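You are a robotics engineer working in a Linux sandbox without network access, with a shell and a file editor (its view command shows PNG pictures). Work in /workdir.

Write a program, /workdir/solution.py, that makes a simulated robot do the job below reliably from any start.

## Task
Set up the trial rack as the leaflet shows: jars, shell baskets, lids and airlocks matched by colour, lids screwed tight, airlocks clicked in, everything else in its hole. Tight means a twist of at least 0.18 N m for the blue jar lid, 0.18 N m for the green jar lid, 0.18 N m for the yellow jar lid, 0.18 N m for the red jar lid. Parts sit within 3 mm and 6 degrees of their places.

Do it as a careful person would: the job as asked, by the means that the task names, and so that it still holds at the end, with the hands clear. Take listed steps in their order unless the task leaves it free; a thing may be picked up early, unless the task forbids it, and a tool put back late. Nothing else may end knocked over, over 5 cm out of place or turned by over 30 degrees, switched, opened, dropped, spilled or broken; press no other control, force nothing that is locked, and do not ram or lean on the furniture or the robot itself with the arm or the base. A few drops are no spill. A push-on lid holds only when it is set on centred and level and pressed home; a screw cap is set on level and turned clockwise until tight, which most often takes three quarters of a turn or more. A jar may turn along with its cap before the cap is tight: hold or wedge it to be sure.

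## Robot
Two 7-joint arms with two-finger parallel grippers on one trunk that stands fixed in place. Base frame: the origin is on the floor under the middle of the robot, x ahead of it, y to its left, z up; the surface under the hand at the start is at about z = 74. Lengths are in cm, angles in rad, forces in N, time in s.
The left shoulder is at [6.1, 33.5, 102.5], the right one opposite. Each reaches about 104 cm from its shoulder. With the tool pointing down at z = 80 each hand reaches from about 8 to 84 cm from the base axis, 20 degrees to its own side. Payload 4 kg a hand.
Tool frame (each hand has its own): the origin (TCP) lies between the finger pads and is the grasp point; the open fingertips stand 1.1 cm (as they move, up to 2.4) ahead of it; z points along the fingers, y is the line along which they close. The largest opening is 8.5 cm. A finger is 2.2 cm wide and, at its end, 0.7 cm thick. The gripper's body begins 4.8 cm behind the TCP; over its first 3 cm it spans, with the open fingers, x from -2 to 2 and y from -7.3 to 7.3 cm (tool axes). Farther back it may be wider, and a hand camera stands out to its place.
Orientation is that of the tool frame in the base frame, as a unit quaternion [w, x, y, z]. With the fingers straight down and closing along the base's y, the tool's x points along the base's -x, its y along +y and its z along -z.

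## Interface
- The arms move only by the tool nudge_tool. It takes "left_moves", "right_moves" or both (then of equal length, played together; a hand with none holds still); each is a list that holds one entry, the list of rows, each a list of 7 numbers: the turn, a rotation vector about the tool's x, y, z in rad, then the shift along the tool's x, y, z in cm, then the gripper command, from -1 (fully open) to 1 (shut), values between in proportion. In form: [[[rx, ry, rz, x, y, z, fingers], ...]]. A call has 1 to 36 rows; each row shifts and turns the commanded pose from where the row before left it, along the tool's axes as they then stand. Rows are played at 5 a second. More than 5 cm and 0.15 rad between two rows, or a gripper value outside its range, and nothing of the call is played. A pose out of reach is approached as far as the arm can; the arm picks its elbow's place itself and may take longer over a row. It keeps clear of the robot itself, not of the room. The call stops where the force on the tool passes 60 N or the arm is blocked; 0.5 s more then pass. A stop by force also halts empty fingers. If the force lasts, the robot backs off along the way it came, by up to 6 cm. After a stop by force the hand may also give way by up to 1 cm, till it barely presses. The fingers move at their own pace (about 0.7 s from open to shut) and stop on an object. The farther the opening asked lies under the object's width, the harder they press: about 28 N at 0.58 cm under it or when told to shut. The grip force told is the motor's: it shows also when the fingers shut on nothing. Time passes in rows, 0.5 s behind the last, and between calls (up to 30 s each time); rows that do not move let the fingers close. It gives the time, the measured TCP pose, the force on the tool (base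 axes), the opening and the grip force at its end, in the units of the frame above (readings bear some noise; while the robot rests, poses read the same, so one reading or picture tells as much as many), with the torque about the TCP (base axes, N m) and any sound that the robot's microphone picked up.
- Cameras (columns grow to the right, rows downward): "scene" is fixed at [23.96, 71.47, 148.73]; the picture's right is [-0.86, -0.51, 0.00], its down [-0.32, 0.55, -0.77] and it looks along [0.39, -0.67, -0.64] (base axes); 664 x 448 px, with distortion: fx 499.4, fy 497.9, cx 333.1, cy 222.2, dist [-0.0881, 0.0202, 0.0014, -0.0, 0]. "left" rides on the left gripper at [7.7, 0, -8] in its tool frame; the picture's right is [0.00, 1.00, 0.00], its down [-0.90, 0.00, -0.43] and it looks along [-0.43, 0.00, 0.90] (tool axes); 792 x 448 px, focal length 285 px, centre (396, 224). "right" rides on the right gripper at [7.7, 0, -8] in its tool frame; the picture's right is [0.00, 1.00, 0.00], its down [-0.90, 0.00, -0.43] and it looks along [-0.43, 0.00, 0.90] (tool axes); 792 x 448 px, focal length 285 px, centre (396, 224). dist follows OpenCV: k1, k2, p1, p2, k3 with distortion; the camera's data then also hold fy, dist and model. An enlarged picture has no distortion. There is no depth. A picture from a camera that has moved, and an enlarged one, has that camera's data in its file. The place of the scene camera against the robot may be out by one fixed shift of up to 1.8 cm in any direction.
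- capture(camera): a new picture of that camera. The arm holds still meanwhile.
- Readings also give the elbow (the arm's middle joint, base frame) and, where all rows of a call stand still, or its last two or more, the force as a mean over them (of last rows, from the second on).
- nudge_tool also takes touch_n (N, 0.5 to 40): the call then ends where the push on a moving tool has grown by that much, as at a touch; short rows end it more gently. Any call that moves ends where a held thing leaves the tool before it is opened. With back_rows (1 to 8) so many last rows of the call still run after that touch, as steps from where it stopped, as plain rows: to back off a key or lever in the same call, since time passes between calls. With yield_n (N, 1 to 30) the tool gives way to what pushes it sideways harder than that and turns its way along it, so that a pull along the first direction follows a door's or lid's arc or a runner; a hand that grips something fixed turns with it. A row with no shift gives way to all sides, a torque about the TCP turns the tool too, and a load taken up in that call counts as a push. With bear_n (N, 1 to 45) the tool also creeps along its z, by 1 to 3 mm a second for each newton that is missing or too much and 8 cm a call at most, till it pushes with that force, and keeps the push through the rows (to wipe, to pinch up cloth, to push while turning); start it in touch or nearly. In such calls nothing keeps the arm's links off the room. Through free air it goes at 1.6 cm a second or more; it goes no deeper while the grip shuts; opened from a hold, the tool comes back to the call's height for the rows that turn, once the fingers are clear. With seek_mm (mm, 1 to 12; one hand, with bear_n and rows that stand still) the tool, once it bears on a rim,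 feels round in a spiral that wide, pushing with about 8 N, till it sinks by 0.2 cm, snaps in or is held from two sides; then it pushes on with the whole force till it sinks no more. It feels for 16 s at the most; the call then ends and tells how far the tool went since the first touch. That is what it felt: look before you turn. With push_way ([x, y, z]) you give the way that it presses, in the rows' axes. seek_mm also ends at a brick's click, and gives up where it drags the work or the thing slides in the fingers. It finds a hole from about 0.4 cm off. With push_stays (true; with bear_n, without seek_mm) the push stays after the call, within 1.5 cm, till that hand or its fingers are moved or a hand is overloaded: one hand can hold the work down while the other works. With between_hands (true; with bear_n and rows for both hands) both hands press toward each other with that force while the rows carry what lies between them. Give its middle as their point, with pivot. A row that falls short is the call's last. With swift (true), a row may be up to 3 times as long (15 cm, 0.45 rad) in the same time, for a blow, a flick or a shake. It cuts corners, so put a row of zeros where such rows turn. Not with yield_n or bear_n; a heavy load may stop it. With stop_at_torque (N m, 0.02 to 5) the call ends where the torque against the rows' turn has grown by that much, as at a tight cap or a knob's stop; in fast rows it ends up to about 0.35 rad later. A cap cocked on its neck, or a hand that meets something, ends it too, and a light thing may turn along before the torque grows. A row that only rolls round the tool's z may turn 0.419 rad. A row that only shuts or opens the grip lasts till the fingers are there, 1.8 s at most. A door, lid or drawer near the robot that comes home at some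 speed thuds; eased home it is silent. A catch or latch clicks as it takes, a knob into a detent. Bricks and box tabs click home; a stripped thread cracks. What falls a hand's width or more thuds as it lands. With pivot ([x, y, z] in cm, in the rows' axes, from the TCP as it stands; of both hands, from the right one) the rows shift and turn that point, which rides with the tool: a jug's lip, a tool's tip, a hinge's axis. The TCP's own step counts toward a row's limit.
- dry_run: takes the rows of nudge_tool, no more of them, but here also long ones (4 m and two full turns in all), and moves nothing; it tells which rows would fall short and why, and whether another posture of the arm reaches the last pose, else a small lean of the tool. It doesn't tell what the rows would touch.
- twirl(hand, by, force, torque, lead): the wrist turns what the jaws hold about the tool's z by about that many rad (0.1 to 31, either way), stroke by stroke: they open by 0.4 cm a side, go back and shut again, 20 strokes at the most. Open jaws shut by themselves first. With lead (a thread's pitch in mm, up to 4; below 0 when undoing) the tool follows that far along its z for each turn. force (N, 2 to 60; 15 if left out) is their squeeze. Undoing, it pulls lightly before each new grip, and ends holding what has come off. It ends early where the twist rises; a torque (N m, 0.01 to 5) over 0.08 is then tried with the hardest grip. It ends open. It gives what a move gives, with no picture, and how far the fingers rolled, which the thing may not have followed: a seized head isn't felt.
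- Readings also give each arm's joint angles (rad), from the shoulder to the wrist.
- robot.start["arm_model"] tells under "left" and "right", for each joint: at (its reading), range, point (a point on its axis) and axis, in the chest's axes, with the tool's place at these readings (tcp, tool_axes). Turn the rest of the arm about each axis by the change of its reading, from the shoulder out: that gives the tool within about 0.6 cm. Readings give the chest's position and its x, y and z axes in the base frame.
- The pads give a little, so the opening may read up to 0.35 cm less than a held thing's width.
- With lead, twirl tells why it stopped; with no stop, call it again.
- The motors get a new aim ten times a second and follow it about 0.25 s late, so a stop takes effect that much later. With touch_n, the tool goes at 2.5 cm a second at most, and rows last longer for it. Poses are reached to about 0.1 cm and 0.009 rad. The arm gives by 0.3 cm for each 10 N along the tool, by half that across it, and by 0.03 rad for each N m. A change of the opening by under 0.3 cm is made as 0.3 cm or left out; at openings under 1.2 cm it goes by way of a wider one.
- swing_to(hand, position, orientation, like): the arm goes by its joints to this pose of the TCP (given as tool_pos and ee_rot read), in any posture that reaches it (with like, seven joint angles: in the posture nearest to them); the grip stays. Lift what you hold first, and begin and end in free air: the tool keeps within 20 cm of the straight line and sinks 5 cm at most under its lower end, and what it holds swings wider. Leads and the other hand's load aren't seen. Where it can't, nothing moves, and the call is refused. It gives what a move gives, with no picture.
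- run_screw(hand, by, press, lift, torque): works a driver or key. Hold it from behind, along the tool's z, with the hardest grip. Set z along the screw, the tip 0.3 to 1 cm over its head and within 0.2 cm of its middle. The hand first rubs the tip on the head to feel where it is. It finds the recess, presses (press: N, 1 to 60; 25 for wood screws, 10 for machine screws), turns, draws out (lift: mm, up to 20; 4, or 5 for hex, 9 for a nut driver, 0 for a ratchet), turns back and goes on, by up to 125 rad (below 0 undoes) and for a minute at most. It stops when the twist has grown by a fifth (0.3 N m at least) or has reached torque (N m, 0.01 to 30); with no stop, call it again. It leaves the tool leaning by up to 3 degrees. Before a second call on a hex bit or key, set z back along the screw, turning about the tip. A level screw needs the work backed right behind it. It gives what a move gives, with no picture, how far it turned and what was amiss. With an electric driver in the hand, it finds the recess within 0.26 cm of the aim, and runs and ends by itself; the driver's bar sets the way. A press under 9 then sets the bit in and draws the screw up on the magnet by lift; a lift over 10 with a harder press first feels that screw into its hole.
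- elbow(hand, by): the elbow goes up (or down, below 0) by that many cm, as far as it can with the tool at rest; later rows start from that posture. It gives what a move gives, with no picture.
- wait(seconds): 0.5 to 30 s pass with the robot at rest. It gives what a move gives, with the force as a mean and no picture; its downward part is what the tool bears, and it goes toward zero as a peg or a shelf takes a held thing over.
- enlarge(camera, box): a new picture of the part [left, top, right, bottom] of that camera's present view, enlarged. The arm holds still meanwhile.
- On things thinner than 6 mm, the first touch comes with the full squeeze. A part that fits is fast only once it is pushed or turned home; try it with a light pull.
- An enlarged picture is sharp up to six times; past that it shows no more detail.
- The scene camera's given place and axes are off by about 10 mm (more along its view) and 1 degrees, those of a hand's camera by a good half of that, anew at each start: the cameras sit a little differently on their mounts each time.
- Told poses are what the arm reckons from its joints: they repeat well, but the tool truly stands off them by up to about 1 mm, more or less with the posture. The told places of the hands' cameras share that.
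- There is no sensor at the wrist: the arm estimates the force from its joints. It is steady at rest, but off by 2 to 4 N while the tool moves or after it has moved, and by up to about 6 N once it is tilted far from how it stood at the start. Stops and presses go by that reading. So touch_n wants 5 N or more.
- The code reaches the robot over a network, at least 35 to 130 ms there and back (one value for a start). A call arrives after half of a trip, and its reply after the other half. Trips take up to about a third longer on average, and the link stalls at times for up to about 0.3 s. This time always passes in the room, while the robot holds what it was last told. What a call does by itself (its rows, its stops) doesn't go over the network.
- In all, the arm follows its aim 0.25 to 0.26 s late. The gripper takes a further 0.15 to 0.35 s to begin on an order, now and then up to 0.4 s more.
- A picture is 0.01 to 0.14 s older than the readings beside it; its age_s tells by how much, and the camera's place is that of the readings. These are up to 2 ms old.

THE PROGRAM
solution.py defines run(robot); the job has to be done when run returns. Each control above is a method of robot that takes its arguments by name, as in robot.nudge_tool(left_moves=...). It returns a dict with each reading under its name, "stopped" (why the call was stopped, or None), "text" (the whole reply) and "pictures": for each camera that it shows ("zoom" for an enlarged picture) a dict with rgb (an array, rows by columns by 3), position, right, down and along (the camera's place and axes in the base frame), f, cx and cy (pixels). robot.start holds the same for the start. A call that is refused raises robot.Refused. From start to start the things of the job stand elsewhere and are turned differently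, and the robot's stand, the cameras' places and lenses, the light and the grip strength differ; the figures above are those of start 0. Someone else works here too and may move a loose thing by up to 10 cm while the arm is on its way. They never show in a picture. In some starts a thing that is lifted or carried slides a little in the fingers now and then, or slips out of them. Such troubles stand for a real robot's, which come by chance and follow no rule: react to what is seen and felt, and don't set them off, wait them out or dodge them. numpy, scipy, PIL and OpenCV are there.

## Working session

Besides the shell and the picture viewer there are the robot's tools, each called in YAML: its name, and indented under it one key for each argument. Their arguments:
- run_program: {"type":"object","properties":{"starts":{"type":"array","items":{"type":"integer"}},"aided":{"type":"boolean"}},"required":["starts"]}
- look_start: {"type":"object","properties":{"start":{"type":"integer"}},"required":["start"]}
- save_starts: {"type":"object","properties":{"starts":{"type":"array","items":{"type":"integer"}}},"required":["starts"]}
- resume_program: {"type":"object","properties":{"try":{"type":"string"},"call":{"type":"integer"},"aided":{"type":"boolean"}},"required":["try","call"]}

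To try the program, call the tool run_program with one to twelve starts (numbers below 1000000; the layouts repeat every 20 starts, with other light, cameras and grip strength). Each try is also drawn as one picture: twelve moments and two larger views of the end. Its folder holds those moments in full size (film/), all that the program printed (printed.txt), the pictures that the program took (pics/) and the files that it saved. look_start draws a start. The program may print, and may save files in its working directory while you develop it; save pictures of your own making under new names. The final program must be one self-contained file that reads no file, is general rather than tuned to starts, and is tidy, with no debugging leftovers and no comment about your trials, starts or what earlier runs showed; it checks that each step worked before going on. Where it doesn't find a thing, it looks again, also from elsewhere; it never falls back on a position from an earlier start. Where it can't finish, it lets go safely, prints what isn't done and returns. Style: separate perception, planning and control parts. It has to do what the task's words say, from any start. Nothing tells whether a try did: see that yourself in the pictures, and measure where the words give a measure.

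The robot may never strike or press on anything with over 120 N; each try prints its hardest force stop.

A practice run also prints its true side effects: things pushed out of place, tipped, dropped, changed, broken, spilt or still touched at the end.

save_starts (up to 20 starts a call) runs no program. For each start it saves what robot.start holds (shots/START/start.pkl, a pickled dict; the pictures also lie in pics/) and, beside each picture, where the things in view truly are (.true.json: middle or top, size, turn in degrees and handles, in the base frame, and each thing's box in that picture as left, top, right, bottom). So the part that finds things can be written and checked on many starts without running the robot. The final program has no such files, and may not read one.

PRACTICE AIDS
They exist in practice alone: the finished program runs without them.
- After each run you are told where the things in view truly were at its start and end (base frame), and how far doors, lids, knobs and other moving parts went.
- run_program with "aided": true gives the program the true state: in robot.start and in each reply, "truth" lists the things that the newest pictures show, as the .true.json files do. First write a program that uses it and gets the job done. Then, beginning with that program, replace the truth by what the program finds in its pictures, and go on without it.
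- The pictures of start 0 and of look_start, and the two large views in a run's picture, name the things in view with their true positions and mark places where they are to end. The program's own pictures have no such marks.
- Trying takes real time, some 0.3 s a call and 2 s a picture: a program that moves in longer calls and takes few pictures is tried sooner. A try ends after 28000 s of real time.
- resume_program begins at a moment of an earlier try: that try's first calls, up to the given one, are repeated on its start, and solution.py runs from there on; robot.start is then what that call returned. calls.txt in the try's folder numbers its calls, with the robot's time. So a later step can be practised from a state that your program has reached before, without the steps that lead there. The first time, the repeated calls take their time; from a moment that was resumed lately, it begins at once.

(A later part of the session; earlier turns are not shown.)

```bash
cd /workdir; sed -n 1,420p src/30_perception.py
```

```text
# ======================================================================================================
# Perception
# ======================================================================================================

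def label_pixels(rgb, balance):
    """Sorts the pixels by their colour; balance holds the camera's gains for red, green and blue."""
    red, green, blue = cv2.split(cv2.GaussianBlur(rgb, (0, 0), 0.6) * balance + 4)
    warm, cool = np.log(red / green), np.log(blue / green)
    light = np.maximum(np.maximum(red, green), blue)
    tests = (
        (BLACK, (light < 20) | ((light < 48) & (np.hypot(warm - 0.05, cool + 0.08) < 0.27))),
        (BLUE, (cool - warm > 0.15) & (cool > 0.08)),
        (GREEN, warm < -0.1 - 0.25 * np.maximum(cool + 0.35, 0)),
        (PINK, (warm > 0.3) & (cool > 0.02)),
        (RED, (warm > 0.95) & (cool > -0.62)),
        (ROSY, (warm + 0.7 * cool > 0.44) & (cool > -0.5)),
        (ORANGE, (warm > 0.76) & (cool < -0.6)),
        (YELLOW, (warm < 0.4) & (cool < -0.45 - 1.3 * np.maximum(warm, 0.1))),
        (AMBER, cool < -0.2 - 1.6 * np.maximum(warm, 0.4)),
        (WHITE, (warm < 0.2) & (cool > -0.36) & (blue > 138)),
        (PALE, (warm < 0.2) & (cool > -0.36)),
    )
    return np.select([test for _, test in tests], [label for label, _ in tests], WOOD).astype(np.uint8)


def wood_balance(pictures):
    """Gains that give the wood, which fills most of these pictures, its usual colour."""
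    pixels = np.concatenate([rgb[:250:3, ::3].reshape(-1, 3) for rgb in pictures])
    return (np.array([140, 96, 57]) / np.median(pixels, axis=0)).astype(np.float32)


def likelihood_table():
    """How much a pixel's label speaks for (above zero) or against a face of each paint."""
    table = np.full((ANY + 1, HIDDEN + 1), -0.4, np.float32)
    table[:, WOOD] = -1
    for label in range(BLUE, HIDDEN):
        table[label, label] = 1
    for paint, label, value in ((RED, ROSY, 0.8), (PINK, ROSY, 0.6), (RED, ORANGE, 0.2), (ORANGE, RED, 0.3),
                                (BLUE, BLACK, 0.2), (GREEN, BLACK, 0), (RED, BLACK, 0), (YELLOW, AMBER, 0.5), (AMBER, YELLOW, 0.3), (AMBER, WOOD, -0.25), (ORANGE, WOOD, -0.5),
                                (PALE, WOOD, -0.5), (PALE, WHITE, 1), (WHITE, PALE, 0), (BLACK, PALE, 0.2)):
        table[paint, label] = value
    for paint, wood, pale in ((CREAM, 0.02, 0.1), (MESH, -0.15, 0.4), (GLASS, -0.15, 0.25), (PLAIN, 0.3, 0.3)):
        table[paint] = -0.5 if paint == PLAIN else -0.05
        table[paint, WOOD], table[paint, [PALE, WHITE]] = wood, pale
    table[CREAM, WHITE] = 0.3
    table[NOT_WHITE] = 0
    table[NOT_WHITE, [PALE, WHITE]] = -0.4, -1
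    table[ANY] = table[:, HIDDEN] = 0
    return table


LIKELIHOOD = likelihood_table()


class View:
    """One picture of a hand's camera; hulls are sets of points around the robot's own parts, which hide the scene."""

    def __init__(self, hand, picture, balance, mount, hulls):
        self.hand = hand
        axes = np.array([picture["right"], picture["down"], picture["along"]]).T
        self.told = pose(picture["position"], Rotation.from_matrix(axes).as_matrix())
        self.camera, self.tool = self.told @ mount, self.told @ inverse(Gripper.CAMERA)
        self.focal, self.centre = picture["f"], np.array([picture["cx"], picture["cy"]]) - 0.5
        self.rgb, self.hulls = np.ascontiguousarray(picture["rgb"], np.uint8), hulls
        self.all_labels = label_pixels(self.rgb.astype(np.float32), balance)
        self.all_labels[[0, -1]] = self.all_labels[:, [0, -1]] = HIDDEN
        self.set_mount(mount)

    def set_mount(self, mount):
        """Takes over how the camera truly sits against its told place, and blanks out the robot."""
        self.camera, self.labels = self.told @ mount, self.all_labels.copy()
        for hull in self.hulls:
            self.blank(hull, 5)

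    def blank(self, points, margin, only=None):
        """Hides the pixels within the outline of some points, or just those with certain labels."""
        local = (points - self.eye) @ self.camera[:3, :3]
        if local[:, 2].max() < 2:
            return
        outline = cv2.convexHull(self.pixels(np.maximum(local, [-np.inf, -np.inf, 0.4])).round().astype(np.int32))
        mask = cv2.polylines(cv2.fillConvexPoly(np.zeros_like(self.labels), outline, 1), [outline], True, 1, 2 * margin) > 0
        self.labels[mask if only is None else mask & np.isin(self.labels, only)] = HIDDEN

    def blank_wide_patches(self, labels, area):
        """Hides the patches of these labels that are larger than this area, if they lie at the rack's height."""
        count, patches = cv2.connectedComponents(np.isin(self.all_labels, labels).astype(np.uint8))
        rows, columns = np.nonzero(patches)
        rays = np.c_[(np.c_[columns, rows] - self.centre) / self.focal, np.ones(len(rows))]
        depths = (self.eye[2] - Rack.TOP) / np.maximum(-rays @ self.camera[2, :3], 0.3)
        areas = np.bincount(patches[rows, columns], (depths / self.focal) ** 2 / np.linalg.norm(rays, axis=1), count)
        self.labels[(areas > area)[patches]] = HIDDEN

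    def variant(self, labels=None, frame=np.eye(4)):
        """A copy with other labels, or carried along by a frame."""
        other = copy.copy(self)
        other.labels = (self.labels if labels is None else labels).copy()
        other.camera, other.tool = frame @ self.camera, frame @ self.tool
        return other

    @property
    def eye(self):
        return self.camera[:3, 3]

    def project(self, points):
        return self.pixels((points - self.eye) @ self.camera[:3, :3])

    def pixels(self, local):
        return local[..., :2] * (self.focal / np.maximum(local[..., 2:], 0.01)) + self.centre

    def label_at(self, pixels):
        rows, columns = self.labels.shape
        return self.labels[np.clip(pixels[..., 1] + 0.5, 0, rows - 1).astype(np.intp),
                           np.clip(pixels[..., 0] + 0.5, 0, columns - 1).astype(np.intp)]

    def shows(self, points):
        return self.label_at(self.project(points)) != HIDDEN


@dataclass(eq=False)
class Thing:
    """Something with a model, a label for its OWN paint, and a pose once it is found."""
    name: str
    model: object
    own: int = ANY
    kind: Kind = None
    colour: str = None
    pose: np.ndarray = None

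    def paints(self, paints):
        return np.where(paints == OWN, self.own, paints)

    @property
    def middle(self):
        return apply(self.pose, [self.model.middle])[0]

    def at(self, place):
        return replace(self, pose=place)


def colour_scores(thing, poses, views):
    """How well the pictures' colours bear out each of a stack of poses: an area, summed over the views."""
    model, total = thing.model, np.zeros(len(poses))
    table, patches = LIKELIHOOD[thing.paints(model.patch_paints)], model.patches.astype(np.float32)
    for view in views:
        local = (inverse(view.camera) @ poses).astype(np.float32)
        pixels = view.pixels(patches @ np.swapaxes(local[:, :3, :3], 1, 2) + local[:, None, :3, 3])
        shown = np.maximum(unit(inverse(local)[:, :3, 3] - model.middle) @ model.patch_normals.T, 0)
        total += np.sum(shown * table[np.arange(len(patches)), view.label_at(pixels)], 1)
    return total


@dataclass
class Evidence:
    """What edges tell about a twist of a thing: normal equations, and how many of the edges fit."""
    matrix: np.ndarray
    vector: np.ndarray
    fitting: float = 0
    expected: float = 0

    def __add__(self, other):
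        return Evidence(*(a + b for a, b in zip(vars(self).values(), vars(other).values())))

    def blurred(self, spread):
        """The same, allowing for an unknown twist of this size that is common to all of the edges."""
        damping = np.linalg.inv(np.eye(6) + self.matrix * np.square(spread))
        return Evidence(damping @ self.matrix, damping @ self.vector, self.fitting, self.expected)

    @property
    def support(self):
        return self.fitting / (self.expected + 4)


def in_sight(points, eye, blockers):
    seen, ways = np.ones(len(points), bool), unit(points - eye)
    for other in blockers:
        near = seen & (np.linalg.norm(np.cross(other.middle - eye, ways), axis=1) < other.model.radius)
        if near.any():
            back = inverse(other.pose)
            seen[near] = ~other.model.hides(apply(back, points[near]), apply(back, [eye])[0], 0.12)
    return seen


def visible_edges(thing, view, blockers, glass=False):
    edges = thing.model.edges(apply(inverse(thing.pose), [view.eye])[0])
    rot = thing.pose[:3, :3]
    edges = Edges(apply(thing.pose, edges.points), edges.along @ rot.T, edges.inward @ rot.T, thing.paints(edges.paints))
    edges = edges.only(view.shows(edges.points) & (glass | (edges.paints != GLASS)))
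    return edges.only(in_sight(edges.points, view.eye, blockers))


def colour_share(thing, views, blockers):
    """How much of what the views should show of a thing's own colour they do show."""
    shape, matches = thing.model, [np.ones(2)]
    for view in views:
        eye = apply(inverse(thing.pose), [view.eye])[0]
        facing = (shape.patch_paints == OWN) & (np.sum(unit(shape.patch_normals) * unit(eye - shape.patches), 1) > 0.2)
        points = apply(thing.pose, shape.patches[facing & ~shape.hides(shape.patches, eye, -0.09)])
        labels = view.label_at(view.project(points))[in_sight(points, view.eye, blockers)]
        matches.append(LIKELIHOOD[thing.own, labels[labels != HIDDEN]] >= 0)
    return np.concatenate(matches).mean()


def trace_edges(edges, view, reach):
    """Looks across each edge for the step that the picture shows there.

    Gives the edges' normals in the picture, the offsets along them in pixels (nan: none found), and which edges
    could not be found even at their true place, since they lie against the same colour or against something hidden.
    """
    at = view.project(edges.points)
    along, inward = (view.project(edges.points + 0.01 * unit(way)) - at for way in (edges.along, edges.inward))
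    normals = unit(along[:, ::-1] * [1, -1])
    normals *= np.where(np.sum(normals * inward, 1) > 0, -1, 1)[:, None]
    steps = np.arange(-reach - 3, reach + 3.1, 0.5)
    grid = (at[:, None] + steps[:, None] * normals[:, None]).astype(np.float32)
    side = (0.7 * unit(along)[:, None]).astype(np.float32)
    colours = sum(cv2.remap(view.rgb, grid + k * side, None, cv2.INTER_CUBIC).astype(np.float32) for k in (-1, 0, 1)) / 3
    slope = np.linalg.norm(ndimage.gaussian_filter1d(colours, 1.2, axis=1, order=1), axis=2)
    exact = np.linalg.norm(ndimage.gaussian_filter1d(colours.clip(1) ** 2.2, 1.2, axis=1, order=1), axis=2)
    labels = view.label_at(grid)
    match = LIKELIHOOD[edges.paints[:, None], labels].clip(-0.5, 0.5)
    drop = ndimage.correlate1d(match, np.r_[np.ones(5), np.zeros(1), -np.ones(5)] / 5, axis=1)
    clear = ndimage.maximum_filter1d(labels, 9, axis=1) != HIDDEN
    peak = (exact >= np.roll(exact, 1, 1)) & (exact > np.roll(exact, -1, 1)) & (np.abs(steps) <= reach)
    merit = np.sqrt(slope) * (0.3 + drop) * (peak & clear & (slope > 1.5)) * np.exp(-(steps / reach) ** 2)
    rows, best = np.arange(len(at)), merit.argmax(1)
    before, top, after = (exact[rows, np.clip(best + k, 0, len(steps) - 1)] for k in (-1, 0, 1))
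    offsets = steps[best] + 0.25 * (after - before) / np.maximum(2 * top - before - after, 1e-6)
    offsets[merit[rows, best] < 0.1] = np.nan
    return normals, offsets, np.minimum(merit[rows, best], 1.5) / 1.5, clear[:, len(steps) // 2]


def edge_evidence(thing, view, blockers, reach):
    edges = visible_edges(thing, view, blockers)
    if len(edges.points) == 0:
        return Evidence(np.zeros((6, 6)), np.zeros(6))
    normals, offsets, trust, clear = trace_edges(edges, view, reach)
    found = np.isfinite(offsets)
    local = (edges.points[found] - view.eye) @ view.camera[:3, :3]
    pull = np.c_[normals[found], -np.sum(normals[found] * local[:, :2], 1) / local[:, 2]] * view.focal / local[:, 2:]
    pull = pull @ view.camera[:3, :3].T
    jacobian = np.c_[pull, np.cross(edges.points[found] - thing.middle, pull)]
    weights = trust[found] / (1 + (offsets[found] / (0.25 * reach)) ** 2) / 0.6 ** 2
    fitting = np.abs(offsets) < 1.3
    return Evidence(jacobian.T * weights @ jacobian, jacobian.T * weights @ offsets[found],
                    fitting.sum(), (fitting | clear).sum())


def spread(shift, tilt, lift=None, yaw=None):
    return np.array([shift, shift, shift if lift is None else lift, tilt, tilt, tilt if yaw is None else yaw])


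POSTURE_ERROR = spread(0.04, 0.0015)       # by which the camera stands off its reckoned place, anew in each posture


def fit_edges(thing, views, blockers, doubt, reaches=(5, 3, 2, 2)):
    """The pose that lays a thing's edges on those of the pictures, within the doubt of its present pose."""
    place, weight = thing.pose, np.diag(1 / doubt ** 2) if doubt.ndim == 1 else np.linalg.inv(doubt)
    for reach in reaches:
        total = Evidence(weight, weight @ twist_between(place, thing.pose, thing.model.middle))
        for view in views:
            total += edge_evidence(thing.at(place), view, blockers, reach).blurred(POSTURE_ERROR)
        place = moved(place, np.linalg.solve(total.matrix, total.vector), thing.model.middle)
    return place, total


def climb(thing, poses, views, scatter, rounds, rng, settle=None, count=120):
    """Improves a stack of poses by trying ever closer neighbours of the best ones; gives the best and its score."""
    for k in range(rounds + 1):
        poses = settle(poses) if settle else poses
        scores = colour_scores(thing, poses, views)
        order = np.argsort(-scores)[:8]
        best = poses[order]
        twists = rng.normal(size=(count, 6)) * scatter * 0.7 ** k * rng.uniform(0.2, 1, (count, 1))
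        poses = np.concatenate([best, moved(best[rng.integers(len(best), size=count)], twists, thing.model.middle)])
    return best[0], scores[order[0]]


def find_rack(rack, views, rng):
    """Searches the whole table for the rack's row of labels."""
    grid = np.array(list(itertools.product(np.arange(35, 86, 1.2), np.arange(-36, 37, 2.0), np.arange(-0.6, 0.61, 0.1))))
    poses = pose(np.c_[grid[:, :2], np.full(len(grid), Rack.TOP)], turn(grid[:, 2:] * Z))
    scores = np.concatenate([colour_scores(rack, part, views) for part in np.array_split(poses, 20)])
    place, score = climb(rack, poses[np.argsort(-scores)[:8]], views, spread(0.8, 0, 0, 0.05), 5, rng)
    return place if score > 14 else None


def sight_rack(rack, view, rng, roughly):
    """The rack's pose as one view alone shows it, and the evidence for it."""
    if roughly:
        rack = rack.at(climb(rack, rack.pose[None], [view], spread(1.0, 0, 0.5, 0.02), 6, rng)[0])
    doubt, reaches = (spread(0.6, 0.015), (6, 4, 3, 2, 2)) if roughly else (spread(0.2, 0.005), (3, 2, 2))
    place, _ = fit_edges(rack, [view], [], doubt, reaches)
    return place, edge_evidence(rack.at(place), view, [], 2).blurred(POSTURE_ERROR)


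def anchored(view, rack, blockers):
    """The view, set right by the rack's edges in it; this takes out most of the error of the arm's posture."""
    place, evidence = fit_edges(rack, [view], [other for other in blockers if other.kind], spread(0.15, 0.002), (6, 4, 3, 2))
    return view.variant(frame=rack.pose @ inverse(place)) if evidence.support > 0.6 else view


def calibrate(rack, views, rng):
    """Fits the rack's pose, and the way that each camera sits on its mount, to the rack's edges in many views."""
    mounts = {hand: np.eye(4) for hand in HANDS}
    weight = 1 / np.r_[spread(30, 0.001, 0.06, 1), spread(0.6, 0.012), spread(0.6, 0.012)] ** 2
    for roughly in (True, True, False):
        sightings = []
        for view in views:
            place, evidence = sight_rack(rack, view, rng, roughly)
            if evidence.support > 0.65 and evidence.fitting > (120 if roughly else 40):
                sightings.append((view, inverse(view.camera) @ place, evidence))
        for _ in range(3):
            level = pose([0, 0, Rack.TOP], turn(rotvec_of(rack.pose[:3, :3]) * Z))
            wanted = [twist_between(rack.pose, level, 0 * X) * [0, 0, 1, 1, 1, 0]]
            wanted += [twist_between(mounts[hand], np.eye(4), 0 * X) for hand in HANDS]
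            matrix, vector = np.diag(weight), weight * np.concatenate(wanted)
            for view, seen, evidence in sightings:
                camera, rot, first = view.told @ mounts[view.hand], view.told[:3, :3], 6 + 6 * HANDS.index(view.hand)
                link = np.eye(6, 18)
                link[:, first:first + 6] = -np.block([[rot, np.cross(rot.T, rack.middle - camera[:3, 3]).T], [0 * rot, rot]])
                matrix += link.T @ evidence.matrix @ link
                vector += link.T @ evidence.matrix @ twist_between(rack.pose, camera @ seen, 0 * X)
            twists = np.linalg.solve(matrix, vector).reshape(3, 6)
            rack = rack.at(moved(rack.pose, twists[0], 0 * X))
            mounts = {hand: moved(mounts[hand], twist, 0 * X) for hand, twist in zip(HANDS, twists[1:])}
        for view in views:
            view.set_mount(mounts[view.hand])
    return rack.pose, mounts, min(sum(view.hand == hand for view, _, _ in sightings) for hand in HANDS)


def find_leaflet(leaflet, rack, views, rng):
    """The leaflet stands somewhere behind the rack."""
    count = 2000
    feet = apply(rack.pose, rng.uniform([8, -45, 0], [40, 45, 0], (count, 3))) + (Rack.TABLE - Rack.TOP) * Z
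    poses = pose(feet, turn(rng.uniform(-0.9, 0.9, (count, 1)) * Z) @ turn(Leaflet.LEAN * Y))
    best = np.argsort(-colour_scores(leaflet, poses, views[::2]))[:30]
    place, score = climb(leaflet, poses[best], views, spread(3, 0, 0, 0.12), 8, rng)
    return fit_edges(leaflet.at(place), views, [], spread(1.0, 0.02, 0.1), (8, 6, 4, 3))[0] if score > 300 else None


class Finder:
    """Looks for loose parts in a set of views, after blanking out what is accounted for."""

    def __init__(self, views, scene, rng):
        self.views, self.rack, self.leaflet, self.rng = views, scene.rack, scene.leaflet, rng
        self.unexplained, self.known = {view: view.variant() for view in views}, list(scene.fixtures)
        corners = np.array(list(itertools.product((-4.4, 2.7), (-2.9, 2.9), (0,))))
        for view in self.unexplained.values():
            view.blank_wide_patches([YELLOW], 150)
            view.blank_wide_patches([WHITE], 45)
            for colour, pocket in Rack.POCKETS.items():
                view.blank(apply(self.rack.pose, pocket + corners), 2, only=[COLOUR_LABEL[colour], ROSY, ORANGE, AMBER, WHITE])
        for thing in scene.located():
            self._account_for(thing)

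    def _account_for(self, thing):
        shape = thing.model
        coloured = shape.vertices[[k + step for k, paint in enumerate(shape.paints) if paint == OWN for step in (0, 1)]]
        for view in self.unexplained.values():
            view.blank(apply(thing.pose, coloured.reshape(-1, 3)), 2, only=np.flatnonzero(LIKELIHOOD[thing.own] > 0))
            view.blank(apply(thing.pose, shape.skin), 1, only=[PALE, WHITE])
        self.known.append(thing)

    def _views_at(self, point):
        return [self.unexplained[view] for view in nearest_views(self.views, point)]

    def _votes(self, label, pixels):
        """For each point of a grid, how much the views agree that it shows this colour."""
        hits = misses = 0
        for view, at in zip(self.unexplained.values(), pixels):
            patches = cv2.morphologyEx((LIKELIHOOD[label] > 0.4)[view.labels].astype(np.uint8), cv2.MORPH_OPEN, np.ones((2, 2)))
            seen = view.variant(np.where(cv2.dilate(patches, np.ones((9, 9))), label, view.labels)).label_at(at)
            hits, misses = hits + (seen == label), misses + (seen == WOOD)
        return ndimage.gaussian_filter(np.where(hits >= min(2, len(self.views)), hits / (hits + 1.5 * misses + 1), 0), 0.7)

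    def _guesses(self, thing, spot):
        """The best poses about a spot, standing and otherwise, each with its score."""
        views, shape = self._views_at(spot), thing.model
        anchor = shape.patches[shape.patch_paints == OWN].mean(0)
        for upright, count in ((True, 200), (False, 900)):
            tilts = np.zeros(count) if upright else self.rng.choice([0.9, 1.45, 1.57, 1.57, 1.57, np.pi], count)
            rots = turn(self.rng.uniform(0, 2 * np.pi, (count, 1)) * Z) @ turn(tilts[:, None] * Y)
            poses = pose(spot + self.rng.normal(size=(count, 3)) - rots @ anchor, rots)
            place, score = climb(thing, poses, views, spread(0.9, 0 if upright else 0.3, yaw=0.4), 4, self.rng,
                                 self._settled(thing), 60)
            yield score / max(len(views), 3), thing.at(place)

    def _settled(self, thing):
        """Keeps poses out of the table, and from floating far over what lies under them."""
        def settle(poses):
            lowest = (thing.model.skin @ poses[:, 2, :3].T).min(0) + poses[:, 2, 3]
            under = Rack.floor(apply(inverse(self.rack.pose), poses[:, :3, 3]) * [0.8, 0.9, 1]) + Rack.TOP
            return shifted(poses, (np.clip(lowest, Rack.TABLE - 0.1, under + 2.0) - lowest)[:, None] * Z)
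        return settle

    def _variants(self, thing):
        """Fitted poses that the colours alone can't tell from this one."""
        views = nearest_views(self.views, thing.middle)
        place, _ = climb(thing, thing.pose[None], self._views_at(thing.middle), spread(0.3, 0.1), 4, self.rng,
                         self._settled(thing), 80)
        places = [place]
        if thing.kind.reversed_about:
            places.append(place @ pose(2 * thing.kind.reversed_about * Z, turn(np.pi * X)))
            places = [place for place in places if place[2, 2] > -0.45]
        for place in places:
            yield thing.at(fit_edges(thing.at(place), views, self.known, spread(0.5, 0.15))[0])

    def _judge(self, thing):
        """Support for a pose by edges and colours, and the pose itself, stood exactly on the floor if that fits as well."""
        views = nearest_views(self.views, thing.middle)
        place, evidence = locate(thing, views, self.known)
        colours = colour_scores(thing, place[None], self._views_at(thing.middle))[0] / max(len(views), 3)
        merit = colours * evidence.support * outline_strength(thing.at(place), views, self.known) ** 2
        likely = np.interp(angle_between(place[:3, 2], Z), [0, 0.02, 0.35, 0.6, 1.1, 1.35, 1.9, np.pi], [1.15, 1, 1, 0.6, 0.6, 1, 1, 0.85])
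        return merit * likely * (evidence.support > 0.68 and merit > 0.45), thing.at(place)

    def _identify(self, things, spot):
        guesses = sorted((guess for thing in things for guess in self._guesses(thing, spot)), key=lambda guess: -guess[0])
        verdicts = [self._judge(variant) for score, guess in guesses[:3] if score > max(0.8, 0.65 * guesses[0][0])
```

```bash
cd /workdir; sed -n 420,601p src/30_perception.py; cat src/40_kinematics.py
```

```text
        verdicts = [self._judge(variant) for score, guess in guesses[:3] if score > max(0.8, 0.65 * guesses[0][0])
                    for variant in self._variants(guess)]
        merit, thing = max(verdicts, key=lambda verdict: verdict[0], default=(0, None))
        return thing if merit > 0 else None

    def confirm(self, thing):
        """The thing's fitted pose, if it is about where its pose says."""
        merit, thing = self._judge(thing)
        if merit > 0:
            self._account_for(thing)
            return thing.pose
        return None

    def search(self, things, low, high):
        """Gives poses for those of the things that are found between two corners."""
        grid = np.stack(np.meshgrid(*(np.arange(a, b, 0.9) for a, b in zip(low, high)), indexing="ij"), -1)
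        pixels = [view.project(grid.astype(np.float32)).astype(np.float32) for view in self.views]
        room = grid[..., 2] > Rack.TABLE
        if self.leaflet.pose is not None:
            room &= self.leaflet.model.distance(apply(inverse(self.leaflet.pose), grid)) > 1.8
        found = {}
        for label in sorted({thing.own for thing in things}):
            wanted, untried, misses = [thing for thing in things if thing.own == label], room.copy(), 0
            while wanted and misses < 5:
                votes = self._votes(label, pixels) * untried
                if votes.max() < 0.15:
                    break
                spot = grid[np.unravel_index(votes.argmax(), votes.shape)]
                untried &= np.linalg.norm(grid - spot, axis=-1) > 2.5
                thing = self._identify(wanted, spot)
                if thing:
                    found[thing.name] = thing.pose
                    wanted = [other for other in wanted if other.name != thing.name]
                    self._account_for(thing)
                misses += not thing
        return found


def nearest_views(views, point, count=6):
    return sorted((view for view in views if view.shows(point)), key=lambda view: np.linalg.norm(view.eye - point))[:count]


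def outline_strength(thing, views, blockers):
    """How strongly the pictures show all of a thing's edges, the faint ones of glass too."""
    strengths = [np.zeros(20)]
    for view in views:
        edges = visible_edges(thing, view, blockers, glass=True)
        if len(edges.points):
            _, offsets, trust, _ = trace_edges(edges, view, 2)
            strengths.append(np.where(np.abs(offsets) < 1.0, trust, 0))
    return np.concatenate(strengths).mean()


def locate(thing, views, blockers):
    """Fits a thing's edges; where it proves to stand on the board or the table, it is set exactly so."""
    place, evidence = fit_edges(thing, views, blockers, spread(0.4, 0.12), (3, 2))
    for floor in (Rack.BOARD, Rack.TABLE):
        if place[2, 2] > np.cos(0.2) and abs(place[2, 3] - floor) < 0.45:
            level = moved(place, np.r_[0, 0, 0, swing(place[:3, 2], Z)], 1.6 * thing.model.middle)
            level[2, 3] = floor
            level, level_evidence = fit_edges(thing.at(level), views, blockers, spread(0.3, 0.0005, 0.04, 0.15), (3, 2, 2))
            if level_evidence.support > evidence.support - 0.07:
                return level, level_evidence
    return place, evidence


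def fit_held(thing, tool, views, blockers, rng):
    """A held part's pose and the support for it. The pads fix it sideways, but it may have slid or swivelled."""
    back = inverse(tool)
    thing, views = thing.at(back @ thing.pose), [view.variant(frame=back) for view in views]
    blockers = [other.at(back @ other.pose) for other in blockers]
    guesses = moved(thing.pose, rng.normal(size=(500, 6)) * [0.7, 0, 1.0, 0, 0.25, 0], thing.model.middle)
    coloured, _ = climb(thing, guesses, views, np.array([0.3, 0, 0.4, 0, 0.1, 0]), 5, rng)
    fits = [fit_edges(thing, views, blockers, np.array([0.15, 0.12, 0.12, 0.008, 0.015, 0.01]), (6, 4, 3, 2))]
    for place, reaches in itertools.product((thing.pose, coloured), ((7, 5, 4), (14, 10, 7, 4))):
        for stage in (reaches, (3, 2, 2)):
            place, evidence = fit_edges(thing.at(place), views, blockers, np.array([0.5, 0.1, 0.5, 0.012, 0.1, 0.012]), stage)
        fits.append((place, evidence))
    supports = np.array([np.mean([edge_evidence(thing.at(place), view, blockers, 2).support for view in views]) for place, _ in fits])
    supports[0] += 0.05
    place, evidence = fits[supports.argmax()]
    return tool @ place, evidence.support


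class Scene:
    """What is known of the things on the table. A part without a pose is not found yet, lost or in a hand."""

    def __init__(self, rng):
        self.rng = rng
        self.rack, self.leaflet, self.fixtures = Thing("rack", Rack()), Thing("leaflet", Leaflet()), []
        self.handled, self.fastened = set(), set()         # the latter: lids that are tight, airlocks that have clicked
        self.parts = [Thing(f"{colour} {kind.name}", kind.shape, COLOUR_LABEL[colour], kind, colour)
                      for kind in (JAR, BASKET, LID, AIRLOCK) for colour in COLOURS]
        self.parts += [Thing(kind.name, kind.shape, own, kind)
                       for kind, own in ((FUNNEL, PINK), (BOTTLE, AMBER), (MARKER, WHITE), (CUP, ORANGE))]

    def set_rack(self, place):
        self.rack.pose = place
        self.fixtures = [Thing("fixture", shape, pose=place @ pose([*at, Rack.BOARD - Rack.TOP])) for at, shape in Rack.FIXTURES]

    def located(self):
        return [part for part in self.parts if part.pose is not None]

    def solids(self, but=None):
        return self.fixtures + [part for part in self.located() if but is None or part.name != but.name]

    def below(self, part):
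        """The part that has to be in its place before this one, if any."""
        return next((other for other in self.parts if other.kind is STANDS_ON.get(part.kind) and other.colour == part.colour), None)

    def seat(self, part):
        """The pose in which a part belongs. Where it goes on another part, it follows that one's play in the pocket."""
        hole = Rack.POCKETS[part.colour] if part.colour else Rack.HOLES[part.kind]
        seat, below = self.rack.pose @ pose(hole + part.kind.seat * Z), self.below(part)
        if below and self.is_seated(below):
            seat[:2, 3] = (seat[:2, 3] + 2 * below.middle[:2]) / 3
        return seat

    def height_over_seat(self, part):
        """For a part that stands upright in line with its seat; otherwise infinite."""
        if part.pose is None:
            return np.inf
        local = inverse(self.seat(part)) @ part.pose
        in_line = np.linalg.norm(apply(local, [part.model.middle])[0, :2]) < 0.3 and angle_between(local[:3, 2], Z) < 0.09
        return local[2, 3] if in_line else np.inf

    def is_seated(self, part):
        return -0.9 < self.height_over_seat(part) < 0.22

    def is_engaged(self, part):
        """Whether a part has gone into or onto what takes it, be it all the way or not."""
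        return -0.9 < self.height_over_seat(part) < part.kind.entry - part.kind.seat - 0.15

    def is_done(self, part):
        return self.is_seated(part) and (part in self.fastened or part.kind not in (LID, AIRLOCK))

    def is_covered(self, part):
        return any(self.below(other) is part and self.is_engaged(other) for other in self.parts)

    def refit(self, part, views, doubt):
        """Makes a part's pose fit fresh views; it loses its pose if they don't bear it out."""
        others = self.solids(part)
        place, evidence = fit_edges(part, views, others, doubt, (8, 5, 3, 2, 2))
        share = colour_share(part.at(place), views, others)
        part.pose = place if evidence.support > 0.6 and (share > 0.55 or evidence.fitting > 100) else None
        return part.pose is not None

    def revise(self, views, parts):
        """Holds the parts' poses against fresh views. Those that are not there lose their pose, and are returned."""
        lost = []
        for part in parts:
            seen_in, others = nearest_views(views, part.middle), self.solids(part)
            place, evidence = fit_edges(part, seen_in, others, spread(0.25, 0.01, 0.1, 0.03), (5, 3, 2))
            share = colour_share(part, seen_in, others)
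            if (evidence.expected > 30 and evidence.support < 0.5 and share < 0.7) or (share < 0.3 and evidence.fitting < 50):
                lost.append(part)
            elif len(seen_in) > 2 and evidence.support > 0.75 and np.linalg.norm(part.at(place).middle - part.middle) > 0.3:
                part.pose = locate(part.at(place), seen_in, others)[0]
        for part in lost:
            part.pose = None
        return lost

    def is_complete(self):
        return all(thing.pose is not None for thing in (self.leaflet, *self.parts))

    def update(self, views):
        """Checks what is known against views of the whole table, and searches them for the rest."""
        if self.leaflet.pose is None:
            self.leaflet.pose = find_leaflet(self.leaflet, self.rack, views, self.rng)
        self.revise(views, [part for part in self.located() if not self.is_covered(part)])
        missing = [part for part in self.parts if part.pose is None]
        if not missing:
            return
        finder, centre = Finder(views, self, self.rng), self.rack.pose[:3, 3]
        for part in missing:
            usual = [self.seat(part)] * (part in self.handled) + [self.rack.pose @ pose(Rack.MARKER_STAND)] * (part.kind is MARKER)
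            part.pose = next((place for place in (finder.confirm(part.at(place)) for place in usual) if place is not None), None)
        found = finder.search([part for part in missing if part.pose is None], centre + [-30, -68, -4.3], centre + [28, 68, 8])
        for part in missing:
            part.pose = found.get(part.name, part.pose)
            if part.kind is MARKER and part.pose is not None and part.pose[0, 0] < 0:
                part.pose = spun(part.pose, [np.pi])[0]

# ======================================================================================================
# Kinematics
# ======================================================================================================

class Kinematics:
    """One arm's joints, for stacks of postures at a time."""

    ELBOW_OUT = -0.6                                         # third joint of the preferred posture
    USABLE = np.array([[-2.7, 2.7], [-2.0, 2.0], [-2.7, 2.7], [0.2, 2.4], [-2.6, 2.6], [-1.95, 1.95], [-2.85, 2.85]])

    def __init__(self, hand, start):
        model = start["arm_model"][hand]
        chest = pose(start["chest position"], np.array(start["chest axes"]).T)
        self.side = SIDE[hand]
        self.at = np.array(model["at"])
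        self.points = apply(chest, model["point"])
        self.axes = unit(np.array(model["axis"]) @ chest[:3, :3].T)
        self.tool = chest @ pose(model["tcp"], Rotation.from_matrix(np.array(model["tool_axes"]).T).as_matrix())
        self.shoulder = self.points[1]
        self.screws = np.zeros((7, 4, 4))
        self.screws[:, :3, :3] = np.cross(np.eye(3), self.axes[:, None])
        self.screws[:, :3, 3] = np.cross(self.points, self.axes)

    def forward(self, joints):
        """Tool poses, and a point and the direction of each joint's axis."""
        angles = (joints - self.at)[..., None, None]
        frames = np.eye(4) + np.sin(angles) * self.screws + (1 - np.cos(angles)) * (self.screws @ self.screws)
        for k in range(1, 7):
            frames[:, k] = frames[:, k - 1] @ frames[:, k]
        rots = frames[..., :3, :3]
        return (frames[:, -1] @ self.tool, (rots @ self.points[..., None])[..., 0] + frames[..., :3, 3],
                (rots @ self.axes[..., None])[..., 0])

    def solve(self, goals):
        """Preferred postures for tool poses, and how far each keeps from the joints' usable ends (< 0: no)."""
        goals = goals.reshape(-1, 4, 4)
        joints = np.tile([0.0, 0.7, self.ELBOW_OUT, 1.1, 0.35, 1.4, 0.0], (len(goals), 1))
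        offset = goals[:, :3, 3] - 31 * goals[:, :3, 2] - self.shoulder
        joints[:, 0] = -self.side * np.arctan2(offset[:, 1], offset[:, 0]) - 0.3
        tools, _, axes = self.forward(joints)
        wanted = (turn(swing(goals[:, :3, 2], tools[:, :3, 2])) @ goals[:, :3, :1])[..., 0]
        joints[:, 6] = np.arctan2(np.sum(np.cross(tools[:, :3, 0], wanted) * axes[:, 6], 1),
                                  np.sum(tools[:, :3, 0] * wanted, 1))
        free = [0, 1, 3, 4, 5, 6]
        for _ in range(16):
            tools, points, axes = self.forward(joints)
            error = np.hstack([(goals[:, :3, 3] - tools[:, :3, 3]) / 30,
                               rotvec_of(goals[:, :3, :3] @ tools[:, :3, :3].transpose(0, 2, 1))])
            jac = np.concatenate([np.cross(axes, tools[:, None, :3, 3] - points) / 30, axes], 2)[:, free]
            step = np.linalg.solve(jac @ jac.transpose(0, 2, 1) + 1e-3 * np.eye(6), jac @ error[..., None])[..., 0]
            joints[:, free] += step / np.maximum(1, np.abs(step).max(1, keepdims=True) / 0.5)
            joints[:, 3] = np.maximum(joints[:, 3], 0.08)
        joints = wrap(joints)
        margin = np.minimum(joints - self.USABLE[:, 0], self.USABLE[:, 1] - joints).min(1)
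        return joints, np.where(np.linalg.norm(error, axis=1) < 0.005, margin, -1.0)

    def follow(self, joints, path):
        """The postures that the arm takes along a path of tool poses, or None where it would leave its usable range."""
        postures = []
        for goal in path:
            for _ in range(12):
                tools, points, axes = (part[0] for part in self.forward(joints[None]))
                error = np.r_[(goal[:3, 3] - tools[:3, 3]) / 30, rotvec_of(goal[:3, :3] @ tools[:3, :3].T)]
                if np.linalg.norm(error) < 0.002:
                    break
                jac = np.hstack([np.cross(axes, tools[:3, 3] - points) / 30, axes])
                step = jac @ np.linalg.solve(jac.T @ jac + 1e-5 * np.eye(6), error)
                joints = joints + step / max(1, np.abs(step).max() / 0.15)
            else:
                return None
            if np.any(joints < self.USABLE[:, 0] - 0.08) or np.any(joints > self.USABLE[:, 1] + 0.08):
                return None
            postures.append(joints)
        return np.array(postures)
```

```bash
cd /workdir; cat src/50_planning.py
```

```text
# ======================================================================================================
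# Planning
# ======================================================================================================

AZIMUTHS = np.linspace(0, 2 * np.pi, 24, endpoint=False)
TRAVEL_FLOOR = Rack.BOARD + 11.0        # what travels stays over this height, and so over any loose part
HOVER = 2.0                             # a held part is measured this far over what takes it
RELEASE_GAP = 0.45                      # by which each finger leaves a part
IDLE_OPENING = 1.4
PARKS = {hand: pose([38, 48 * SIDE[hand], 106], tool_rot(2.0 * SIDE[hand])) for hand in HANDS}


@dataclass
class Berth:
    """Where a part is to come to rest, and how far it goes down after it first meets what takes it."""
    pose: np.ndarray
    lead_in: float = 0
    push: float = 0

    def correction(self, held):
        """The least motion that takes a part from its pose into the berth."""
        local = (inverse(self.pose) @ held.pose)[:3, :3]
        yaw = rotvec_of(turn(swing(local[:, 2], Z)) @ local)[2]
        if held.kind.likeness:
            pitch = 2 * np.pi / held.kind.likeness
            yaw = round(yaw / pitch) * pitch
        return spun(self.pose, [yaw])[0] @ inverse(held.pose)


@dataclass
class Load:
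    """A part in a hand: its pose in the tool frame, and the grip."""
    part: Thing
    pose: np.ndarray
    grip: Grip

    def at(self, tool):
        return self.part.at(tool @ self.pose)


@dataclass
class Pick:
    """A way to take up a part, and the tool's pose that will then bring it to its berth."""
    cost: float
    hand: str
    grip: Grip
    opening: float
    grasp: np.ndarray           # the tool's pose in the part's frame
    release: np.ndarray = None

    def hover(self, part):
        """The tool's pose over the part. From there it comes down as steeply as it can with the part between its pads."""
        tool = part.pose @ self.grasp
        way = unit(Z - tool[2, 1] * tool[:3, 1])
        height = max(apply(part.pose, part.model.skin)[:, 2].max() + 5.0, TRAVEL_FLOOR + 2.0)
        return shifted(tool, (height - tool[2, 3]) / way[2] * way)

    def lookout(self, part):
        """Beside the hover, where the camera sees more of the part's side."""
        hover = self.hover(part)
        return shifted(hover, 3.0 * hover[:3, 0] * [1, 1, 0])


@dataclass
class Move:
    part: Thing
    pick: Pick
    berth: Berth


@dataclass
class Screwing:
    """A way to turn a lid: the tool's poses along one clockwise stroke. An upright tool can leave strokes to the wrist."""
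    pick: Pick
    stroke: np.ndarray
    upright: bool


def tightness_cost(clearance):
    return np.where(clearance < 0.05, np.inf, np.interp(clearance, [0.05, 0.2, 0.4, 0.7], [5, 2, 0.6, 0]))


def grasps(grip, tilt):
    """Tool poses in a part's frame at each of the azimuths, leant about the line along which the fingers close."""
    rots = turn(np.outer(AZIMUTHS, Z)) @ turn(tilt * Y) @ TOOL_DOWN
    return pose(grip.height * Z - (Gripper.tip(grip.width) - grip.overlap) * rots[:, :, 2], rots)


class Planner:
    """Chooses grasps, viewpoints and routes that the arms can follow and that keep clear of the scene."""

    TILTS = np.radians([0, 10, -10, 20, -20, 30, -30, 40, -40, 50, -50, 62, -62, 75, -75, 90, -90, 105, -105, 120, -120, 135, -135])
    HANDS_APART = 24.0

    def __init__(self, scene, body):
        self.scene, self.body = scene, body

    # ---- room and reach

    def clearance(self, tools, skin, but=None):
        """For each tool pose, the room that is left around a set of points which ride with it."""
        points, spare = apply(tools, skin[0]), skin[1]
        room = points[..., 2] - Rack.TABLE + 0.25
        if self.scene.rack.pose is not None:
            local = apply(inverse(self.scene.rack.pose), points)
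            room = np.minimum(room, box_distance(local, *Rack.BOARD_CORNERS) + 0.25)
            room = np.minimum(room, np.minimum(34 - local[..., 0], 76 - np.abs(local[..., 1])))
        if self.scene.leaflet.pose is not None:
            room = np.minimum(room, self.scene.leaflet.model.distance(apply(inverse(self.scene.leaflet.pose), points)) - 0.4)
        low, high = points.min((0, 1)) - 3, points.max((0, 1)) + 3
        for solid in self.scene.solids(but):
            if box_distance(solid.middle, low, high) < solid.model.radius:
                near = np.all(np.abs(points - solid.middle) < solid.model.radius + 3, axis=-1)
                room[near] = np.minimum(room[near], solid.model.distance(apply(inverse(solid.pose), points[near])))
        return (room - spare).min(-1)

    def _way_clearance(self, tools, ways, skin, but):
        """The same, for poses that are reached from the given directions."""
        room = self.clearance(tools, skin, but)
        for distance in (1.3, 2.8, 4.5):
            open_ = room > 0
            if open_.any():
                room[open_] = np.minimum(room[open_], self.clearance(shifted(tools, distance * ways)[open_], skin, but))
        return room

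    def _apart(self, hand, tools):
        """Whether the hand keeps its distance from the other hand, and its wrist from the trunk."""
        backs = np.outer(np.arange(0, -32, -7.5), Z)
        own, other = apply(tools, backs), apply(self.body.tools[other_hand(hand)], backs)
        return ((np.linalg.norm(own[:, :, None] - other, axis=-1).min((1, 2)) > self.HANDS_APART)
                & (np.linalg.norm(own[:, -1, :2], axis=1) > 24))

    def _reach_cost(self, hand, tools, wanted):
        cost = np.full(len(tools), np.inf)
        if wanted.any():
            margin = self.body.arms[hand].solve(tools[wanted])[1]
            cost[wanted] = np.where(margin < 0, np.inf, np.interp(margin, [0, 0.15, 0.4], [1.0, 0.3, 0]))
        return cost

    @staticmethod
    def _raised(tools, points, floor=TRAVEL_FLOOR):
        return shifted(tools, np.maximum(floor - apply(tools, points)[..., 2].min(-1), 0)[..., None] * Z)

    # ---- routes

    def route(self, hand, end, opening, load=None, start=None, joints=None):
        """Tool poses up, across and down to a pose, and the posture there; None if there is no such way."""
        start, joints = (self.body.tools[hand], self.body.joints[hand]) if start is None else (start, joints)
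        points, spare = Gripper.skin(round(opening, 1), round(opening, 1))
        if load:
            points = np.concatenate([points, apply(load.pose, load.part.model.skin)])
            spare = np.pad(spare, (0, len(points) - len(spare)))
        for rider in [load.pose[:3, :3], TOOL_DOWN] if load else [TOOL_DOWN]:
            for across in level_lines(start, end, rider):
                if not self._apart(hand, across).all():
                    continue
                for rise in (0, 2, 4.5, 7.5, 11):
                    top = self._raised(np.concatenate([[start], across]), points, TRAVEL_FLOOR + rise)
                    if self.clearance(top, (points, spare), load and load.part).min() > 1.0:
                        corners = [start, *top, end]
                        steps = [line(a, b, 4.5, 0.145) for a, b in zip(corners, corners[1:])]
                        path = np.concatenate([steps[0], top[:1], *steps[1:-1], top[-1:], steps[-1]])
                        postures = self.body.arms[hand].follow(joints, path)
                        if postures is not None:
                            return path, postures[-1]
                        break
        return None

    def within_reach(self, hand, tool):
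        """The pose, or the nearest one that the arm can take in its preferred posture."""
        inward = unit((self.body.arms[hand].shoulder - tool[:3, 3]) * [1, 1, 0])
        tries = sorted(itertools.product(np.arange(0, 16, 2.0), np.arange(0, 0.9, 0.15)), key=lambda t: t[0] + 15 * t[1])
        tools = np.array([pose(tool[:3, 3] + shift * inward, turn(SIDE[hand] * yaw * Z) @ tool[:3, :3]) for shift, yaw in tries])
        return tools[np.argmax(self.body.arms[hand].solve(tools)[1] > 0.08)]

    def route_to_view(self, hand, target, wanted, elevation):
        """A route to where the hand's camera sees a point, as nearly as may be from the wanted level direction."""
        grid = np.array(list(itertools.product(np.radians([0, -20, 20, -40, 40, -65, 65, -90, 90, -130, 130]), (0, 0.2),
                                               (30, 37, 44), AZIMUTHS[::2], (0, 0.35))))
        aside, steeper, distance, yaw, lean = grid.T
        level = turn(np.outer(aside, Z)) @ unit(wanted * [1, 1, 0])
        eyes = target + distance[:, None] * (level * np.cos(elevation + steeper)[:, None] + np.outer(np.sin(elevation + steeper), Z))
        rots = tool_rot(yaw, lean[:, None] * np.cross(Z, level))
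        tools = pose(eyes - rots @ Gripper.CAMERA[:3, 3], rots)
        local = apply(inverse(tools @ Gripper.CAMERA), [target])[:, 0]
        right, down = local[:, :2].T / np.maximum(local[:, 2], 1)
        usable = (np.abs(right) < 0.95) & (down > -0.5) & (down < np.where(np.abs(right) > 0.7, 0.2, -0.05))
        yawing = np.arccos(np.clip(rots[:, :, 0] @ self.body.tools[hand][:3, 0], -1, 1))
        cost = np.abs(aside) + 1.5 * steeper + 0.02 * distance + 0.15 * yawing + 0.3 * lean
        cost += self._reach_cost(hand, tools, usable & self._apart(hand, tools))
        for k in np.argsort(cost)[:25]:
            if np.isfinite(cost[k]) and self.clearance(tools[k:k + 1], Gripper.skin(1.4, 1.4))[0] > 1.5:
                found = self.route(hand, tools[k], self.body.asked[hand])
                if found:
                    return found[0]
        return None

    # ---- grasps

    def _release_cost(self, part, grip, tools):
        skin = Gripper.skin(round(grip.width + 2 * RELEASE_GAP, 1), grip.width)
        return tightness_cost(self._way_clearance(tools, Z, skin, part) + 0.15)

    def _over_berth(self, part, berth, tools):
        """The tool's poses when it brings the part in over the berth."""
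        lowest = apply(berth.pose, part.model.skin)[:, 2].min()
        return shifted(tools, max(TRAVEL_FLOOR - lowest, berth.lead_in + HOVER) * Z)

    def _picks_with(self, part, berth, grip, gap, tilt):
        frames, opening, count = grasps(grip, tilt), round(grip.width + 2 * gap, 1), len(AZIMUTHS)
        takes, releases = part.pose @ frames, berth.pose @ frames
        allowed = (np.abs(takes[:, 2, 1]) < 0.6) & (takes[:, 2, 2] < 0.2)
        if grip.quarters:
            allowed &= np.isin(np.arange(count), np.array(grip.quarters) * count // 4)
        points, spare = Gripper.skin(grip.width, grip.width)
        if not allowed.any() or part.model.distance(apply(frames[0], points[spare > 0])).min() < 0.2:
            return []
        take_cost = np.full(count, np.inf)
        ways = unit(Z - takes[:, 2:3, 1] * takes[:, :3, 1])
        take_cost[allowed] = tightness_cost(self._way_clearance(takes[allowed], ways[allowed], Gripper.skin(opening, grip.width), part))
        steps = np.arange(count) - np.arange(count)[:, None]
        paired = np.isfinite(take_cost)[:, None] & (steps % (count // (part.kind.likeness or count)) == 0)
        if not paired.any():
            return []
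        release_cost = np.full(count, np.inf)
        release_cost[paired.any(0)] = self._release_cost(part, grip, releases[paired.any(0)])
        lifted = shifted(takes, max(TRAVEL_FLOOR - apply(part.pose, part.model.skin)[:, 2].min(), 0) * Z)
        turning = np.arccos(np.clip(takes[:, :3, 0] @ releases[:, :3, 0].T, -1, 1))
        picks = []
        for hand in HANDS:
            taking = take_cost + self._reach_cost(hand, lifted, np.isfinite(take_cost) & np.isfinite(release_cost).any())
            releasing = release_cost + self._reach_cost(hand, self._over_berth(part, berth, releases),
                                                        np.isfinite(release_cost) & np.isfinite(taking).any())
            crossing = max(-SIDE[hand] * (part.middle[1] - self.scene.rack.pose[1, 3]), 0) / 15
            costs = np.where(paired, taking[:, None] + releasing + 0.12 * turning + crossing, np.inf)
            for a, b in zip(*np.unravel_index(np.argsort(costs, axis=None)[:3], costs.shape)):
                if np.isfinite(costs[a, b]):
                    picks.append(Pick(costs[a, b], hand, grip, opening, frames[a], releases[b]))
        return picks

    def picks(self, part, berth, limit=np.inf):
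        """Ways to take a part to a berth that cost less than the limit, the best first."""
        options = sorted(((grip.cost + narrow + 2.0 * abs(tilt) ** 1.2, grip, gap, tilt) for grip in part.kind.grips
                          for gap, narrow in ((0.8, 0), (0.45, 0.3)) for tilt in self.TILTS), key=lambda option: option[0])
        waiting = []
        for base, *option in options:
            while waiting and waiting[0].cost <= min(base, limit):
                yield waiting.pop(0)
            if base < limit:
                waiting += [replace(pick, cost=pick.cost + base) for pick in self._picks_with(part, berth, *option)]
                waiting.sort(key=lambda pick: pick.cost)
        yield from (pick for pick in waiting if pick.cost < limit)

    def can_follow(self, part, berth, pick):
        """Whether the arm gets through the whole of a pick from its present posture."""
        arm, take, hover = self.body.arms[pick.hand], part.pose @ pick.grasp, pick.hover(part)
        coming = self.route(pick.hand, pick.lookout(part), pick.opening)
        postures = coming and arm.follow(coming[1], [hover, *line(hover, take)])
        if postures is None:
            return False
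        load, over = Load(part, inverse(pick.grasp), pick.grip), shifted(pick.release, (berth.lead_in + HOVER) * Z)
        carrying = self.route(pick.hand, over, pick.grip.width, load, take, postures[-1])
        return bool(carrying) and arm.follow(carrying[1], line(over, pick.release)) is not None

    def route_to_berth(self, hand, load, berth):
        """A route that ends with the load hovering over its berth."""
        ways = load.part.kind.likeness or len(AZIMUTHS)
        tools = spun(berth.pose, np.arange(ways) * 2 * np.pi / ways) @ inverse(load.pose)
        overs = shifted(tools, (berth.lead_in + HOVER) * Z)
        cost = self._release_cost(load.part, load.grip, tools)
        cost += 0.12 * np.arccos(np.clip(tools[:, :3, 0] @ self.body.tools[hand][:3, 0], -1, 1))
        cost += np.minimum(self._reach_cost(hand, self._over_berth(load.part, berth, tools), np.isfinite(cost)), 3)
        for k in np.argsort(cost)[:np.isfinite(cost).sum()]:
            found = self.route(hand, overs[k], load.grip.width, load)
            if found and self.body.arms[hand].follow(found[1], line(overs[k], tools[k])) is not None:
                return found[0]
        return None

    def resting_places(self, part, near):
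        """Berths on free spots of the board, standing and lying; the nearer to a point, the sooner."""
        grid = np.array(list(itertools.product(np.arange(-17, 5.1, 2), np.arange(-39, 39.1, 2), [Rack.BOARD - Rack.TOP])))
        spots = apply(self.scene.rack.pose, grid)
        room = np.full(len(spots), 9.0)
        for solid in self.scene.solids(part):
            outline = apply(solid.pose, solid.model.skin)
            room = np.minimum(room, np.linalg.norm((spots[:, None] - outline)[..., :2], axis=-1).min(1))
        room[Rack.floor(grid) == 0] = 0
        merit = np.where(room > part.model.radius + 1, room - 0.06 * np.linalg.norm(spots - near, axis=1), -np.inf)
        rots = [] if part.kind in (AIRLOCK, FUNNEL, MARKER) else [np.eye(3)]
        rots += [turn(yaw * Z) @ turn(np.pi / 2 * Y) for yaw in np.radians([180, 135, 225, 90, 270])]
        for _ in range(3):
            if np.isfinite(merit.max()):
                spot = spots[merit.argmax()]
                merit[np.linalg.norm(spots - spot, axis=1) < 16] = -np.inf
                for rot in rots:
                    foot = spot - rot @ part.model.middle * [1, 1, 0]
                    yield Berth(pose(foot - (part.model.skin @ rot[2]).min() * Z, rot))

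    def berth(self, part):
        return Berth(self.scene.seat(part), part.kind.entry - part.kind.seat, part.kind.push)

    def best_move(self, part, berth, limit=np.inf):
        picks = itertools.islice(self.picks(part, berth, limit), 15)
        return next((Move(part, pick, berth) for pick in picks if self.can_follow(part, berth, pick)), None)

    def detour(self, part):
        """A move to a resting place, if possible to one from which the part can go on to its seat."""
        best, best_cost = None, np.inf
        for rest in self.resting_places(part, part.middle):
            move = self.best_move(part, rest, best_cost)
            if move:
                onward = self.best_move(part.at(rest.pose), self.berth(part), min(best_cost - move.pick.cost, 20))
                cost = move.pick.cost + (onward.pick.cost if onward else 20)
                if cost < best_cost:
                    best, best_cost = move, cost
        return best

    def next_move(self, parts):
        """The easiest move of one of the parts to its seat; else one to a resting place, of a part or of its neighbour."""
        best = None
        for part in parts:
            best = self.best_move(part, self.berth(part), best.pick.cost if best else 7) or best
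            if best and best.pick.cost < 1:
                break
        neighbours = [other for other in self.scene.located() if other not in parts and not self.scene.is_engaged(other)
                      and any(np.linalg.norm(other.middle - part.middle) < 9 for part in parts)]
        return best or next(filter(None, map(self.detour, parts + neighbours)), None)

    def screwings(self, lid):
        """Ways to screw a lid down, the best first."""
        grip, count = LID.grips[0], len(AZIMUTHS)
        opening = round(grip.width + 2 * RELEASE_GAP, 1)
        for tilt in np.radians([0, 6, -6, 10, -10, 15, -15, 22, -22]):
            frames, found = grasps(grip, tilt), []
            clear = self.clearance(shifted(lid.pose @ frames, -0.6 * Z), Gripper.skin(opening, grip.width), lid) > 0.05
            for hand in HANDS:
                cost = self._reach_cost(hand, shifted(lid.pose @ frames, 3.5 * Z), clear)
                for first in range(count):
                    stroke = (first - np.arange(9 if tilt == 0 else 7)) % count
                    if np.isfinite(cost[stroke]).all():
                        crossing = -0.02 * SIDE[hand] * (lid.pose[1, 3] - self.scene.rack.pose[1, 3])
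                        yawing = 0.1 * angle_between((lid.pose @ frames[first])[:3, 0], self.body.tools[hand][:3, 0])
                        pick = Pick(cost[stroke].max() + crossing + yawing, hand, grip, opening, frames[first])
                        found.append(Screwing(pick, frames[stroke], tilt == 0 and clear.all()))
            for screwing in sorted(found, key=lambda screwing: screwing.pick.cost)[:4]:
                coming = self.route(screwing.pick.hand, screwing.pick.lookout(lid), opening)
                if coming and self.body.arms[screwing.pick.hand].follow(coming[1], lid.pose @ screwing.stroke) is not None:
                    yield screwing
```

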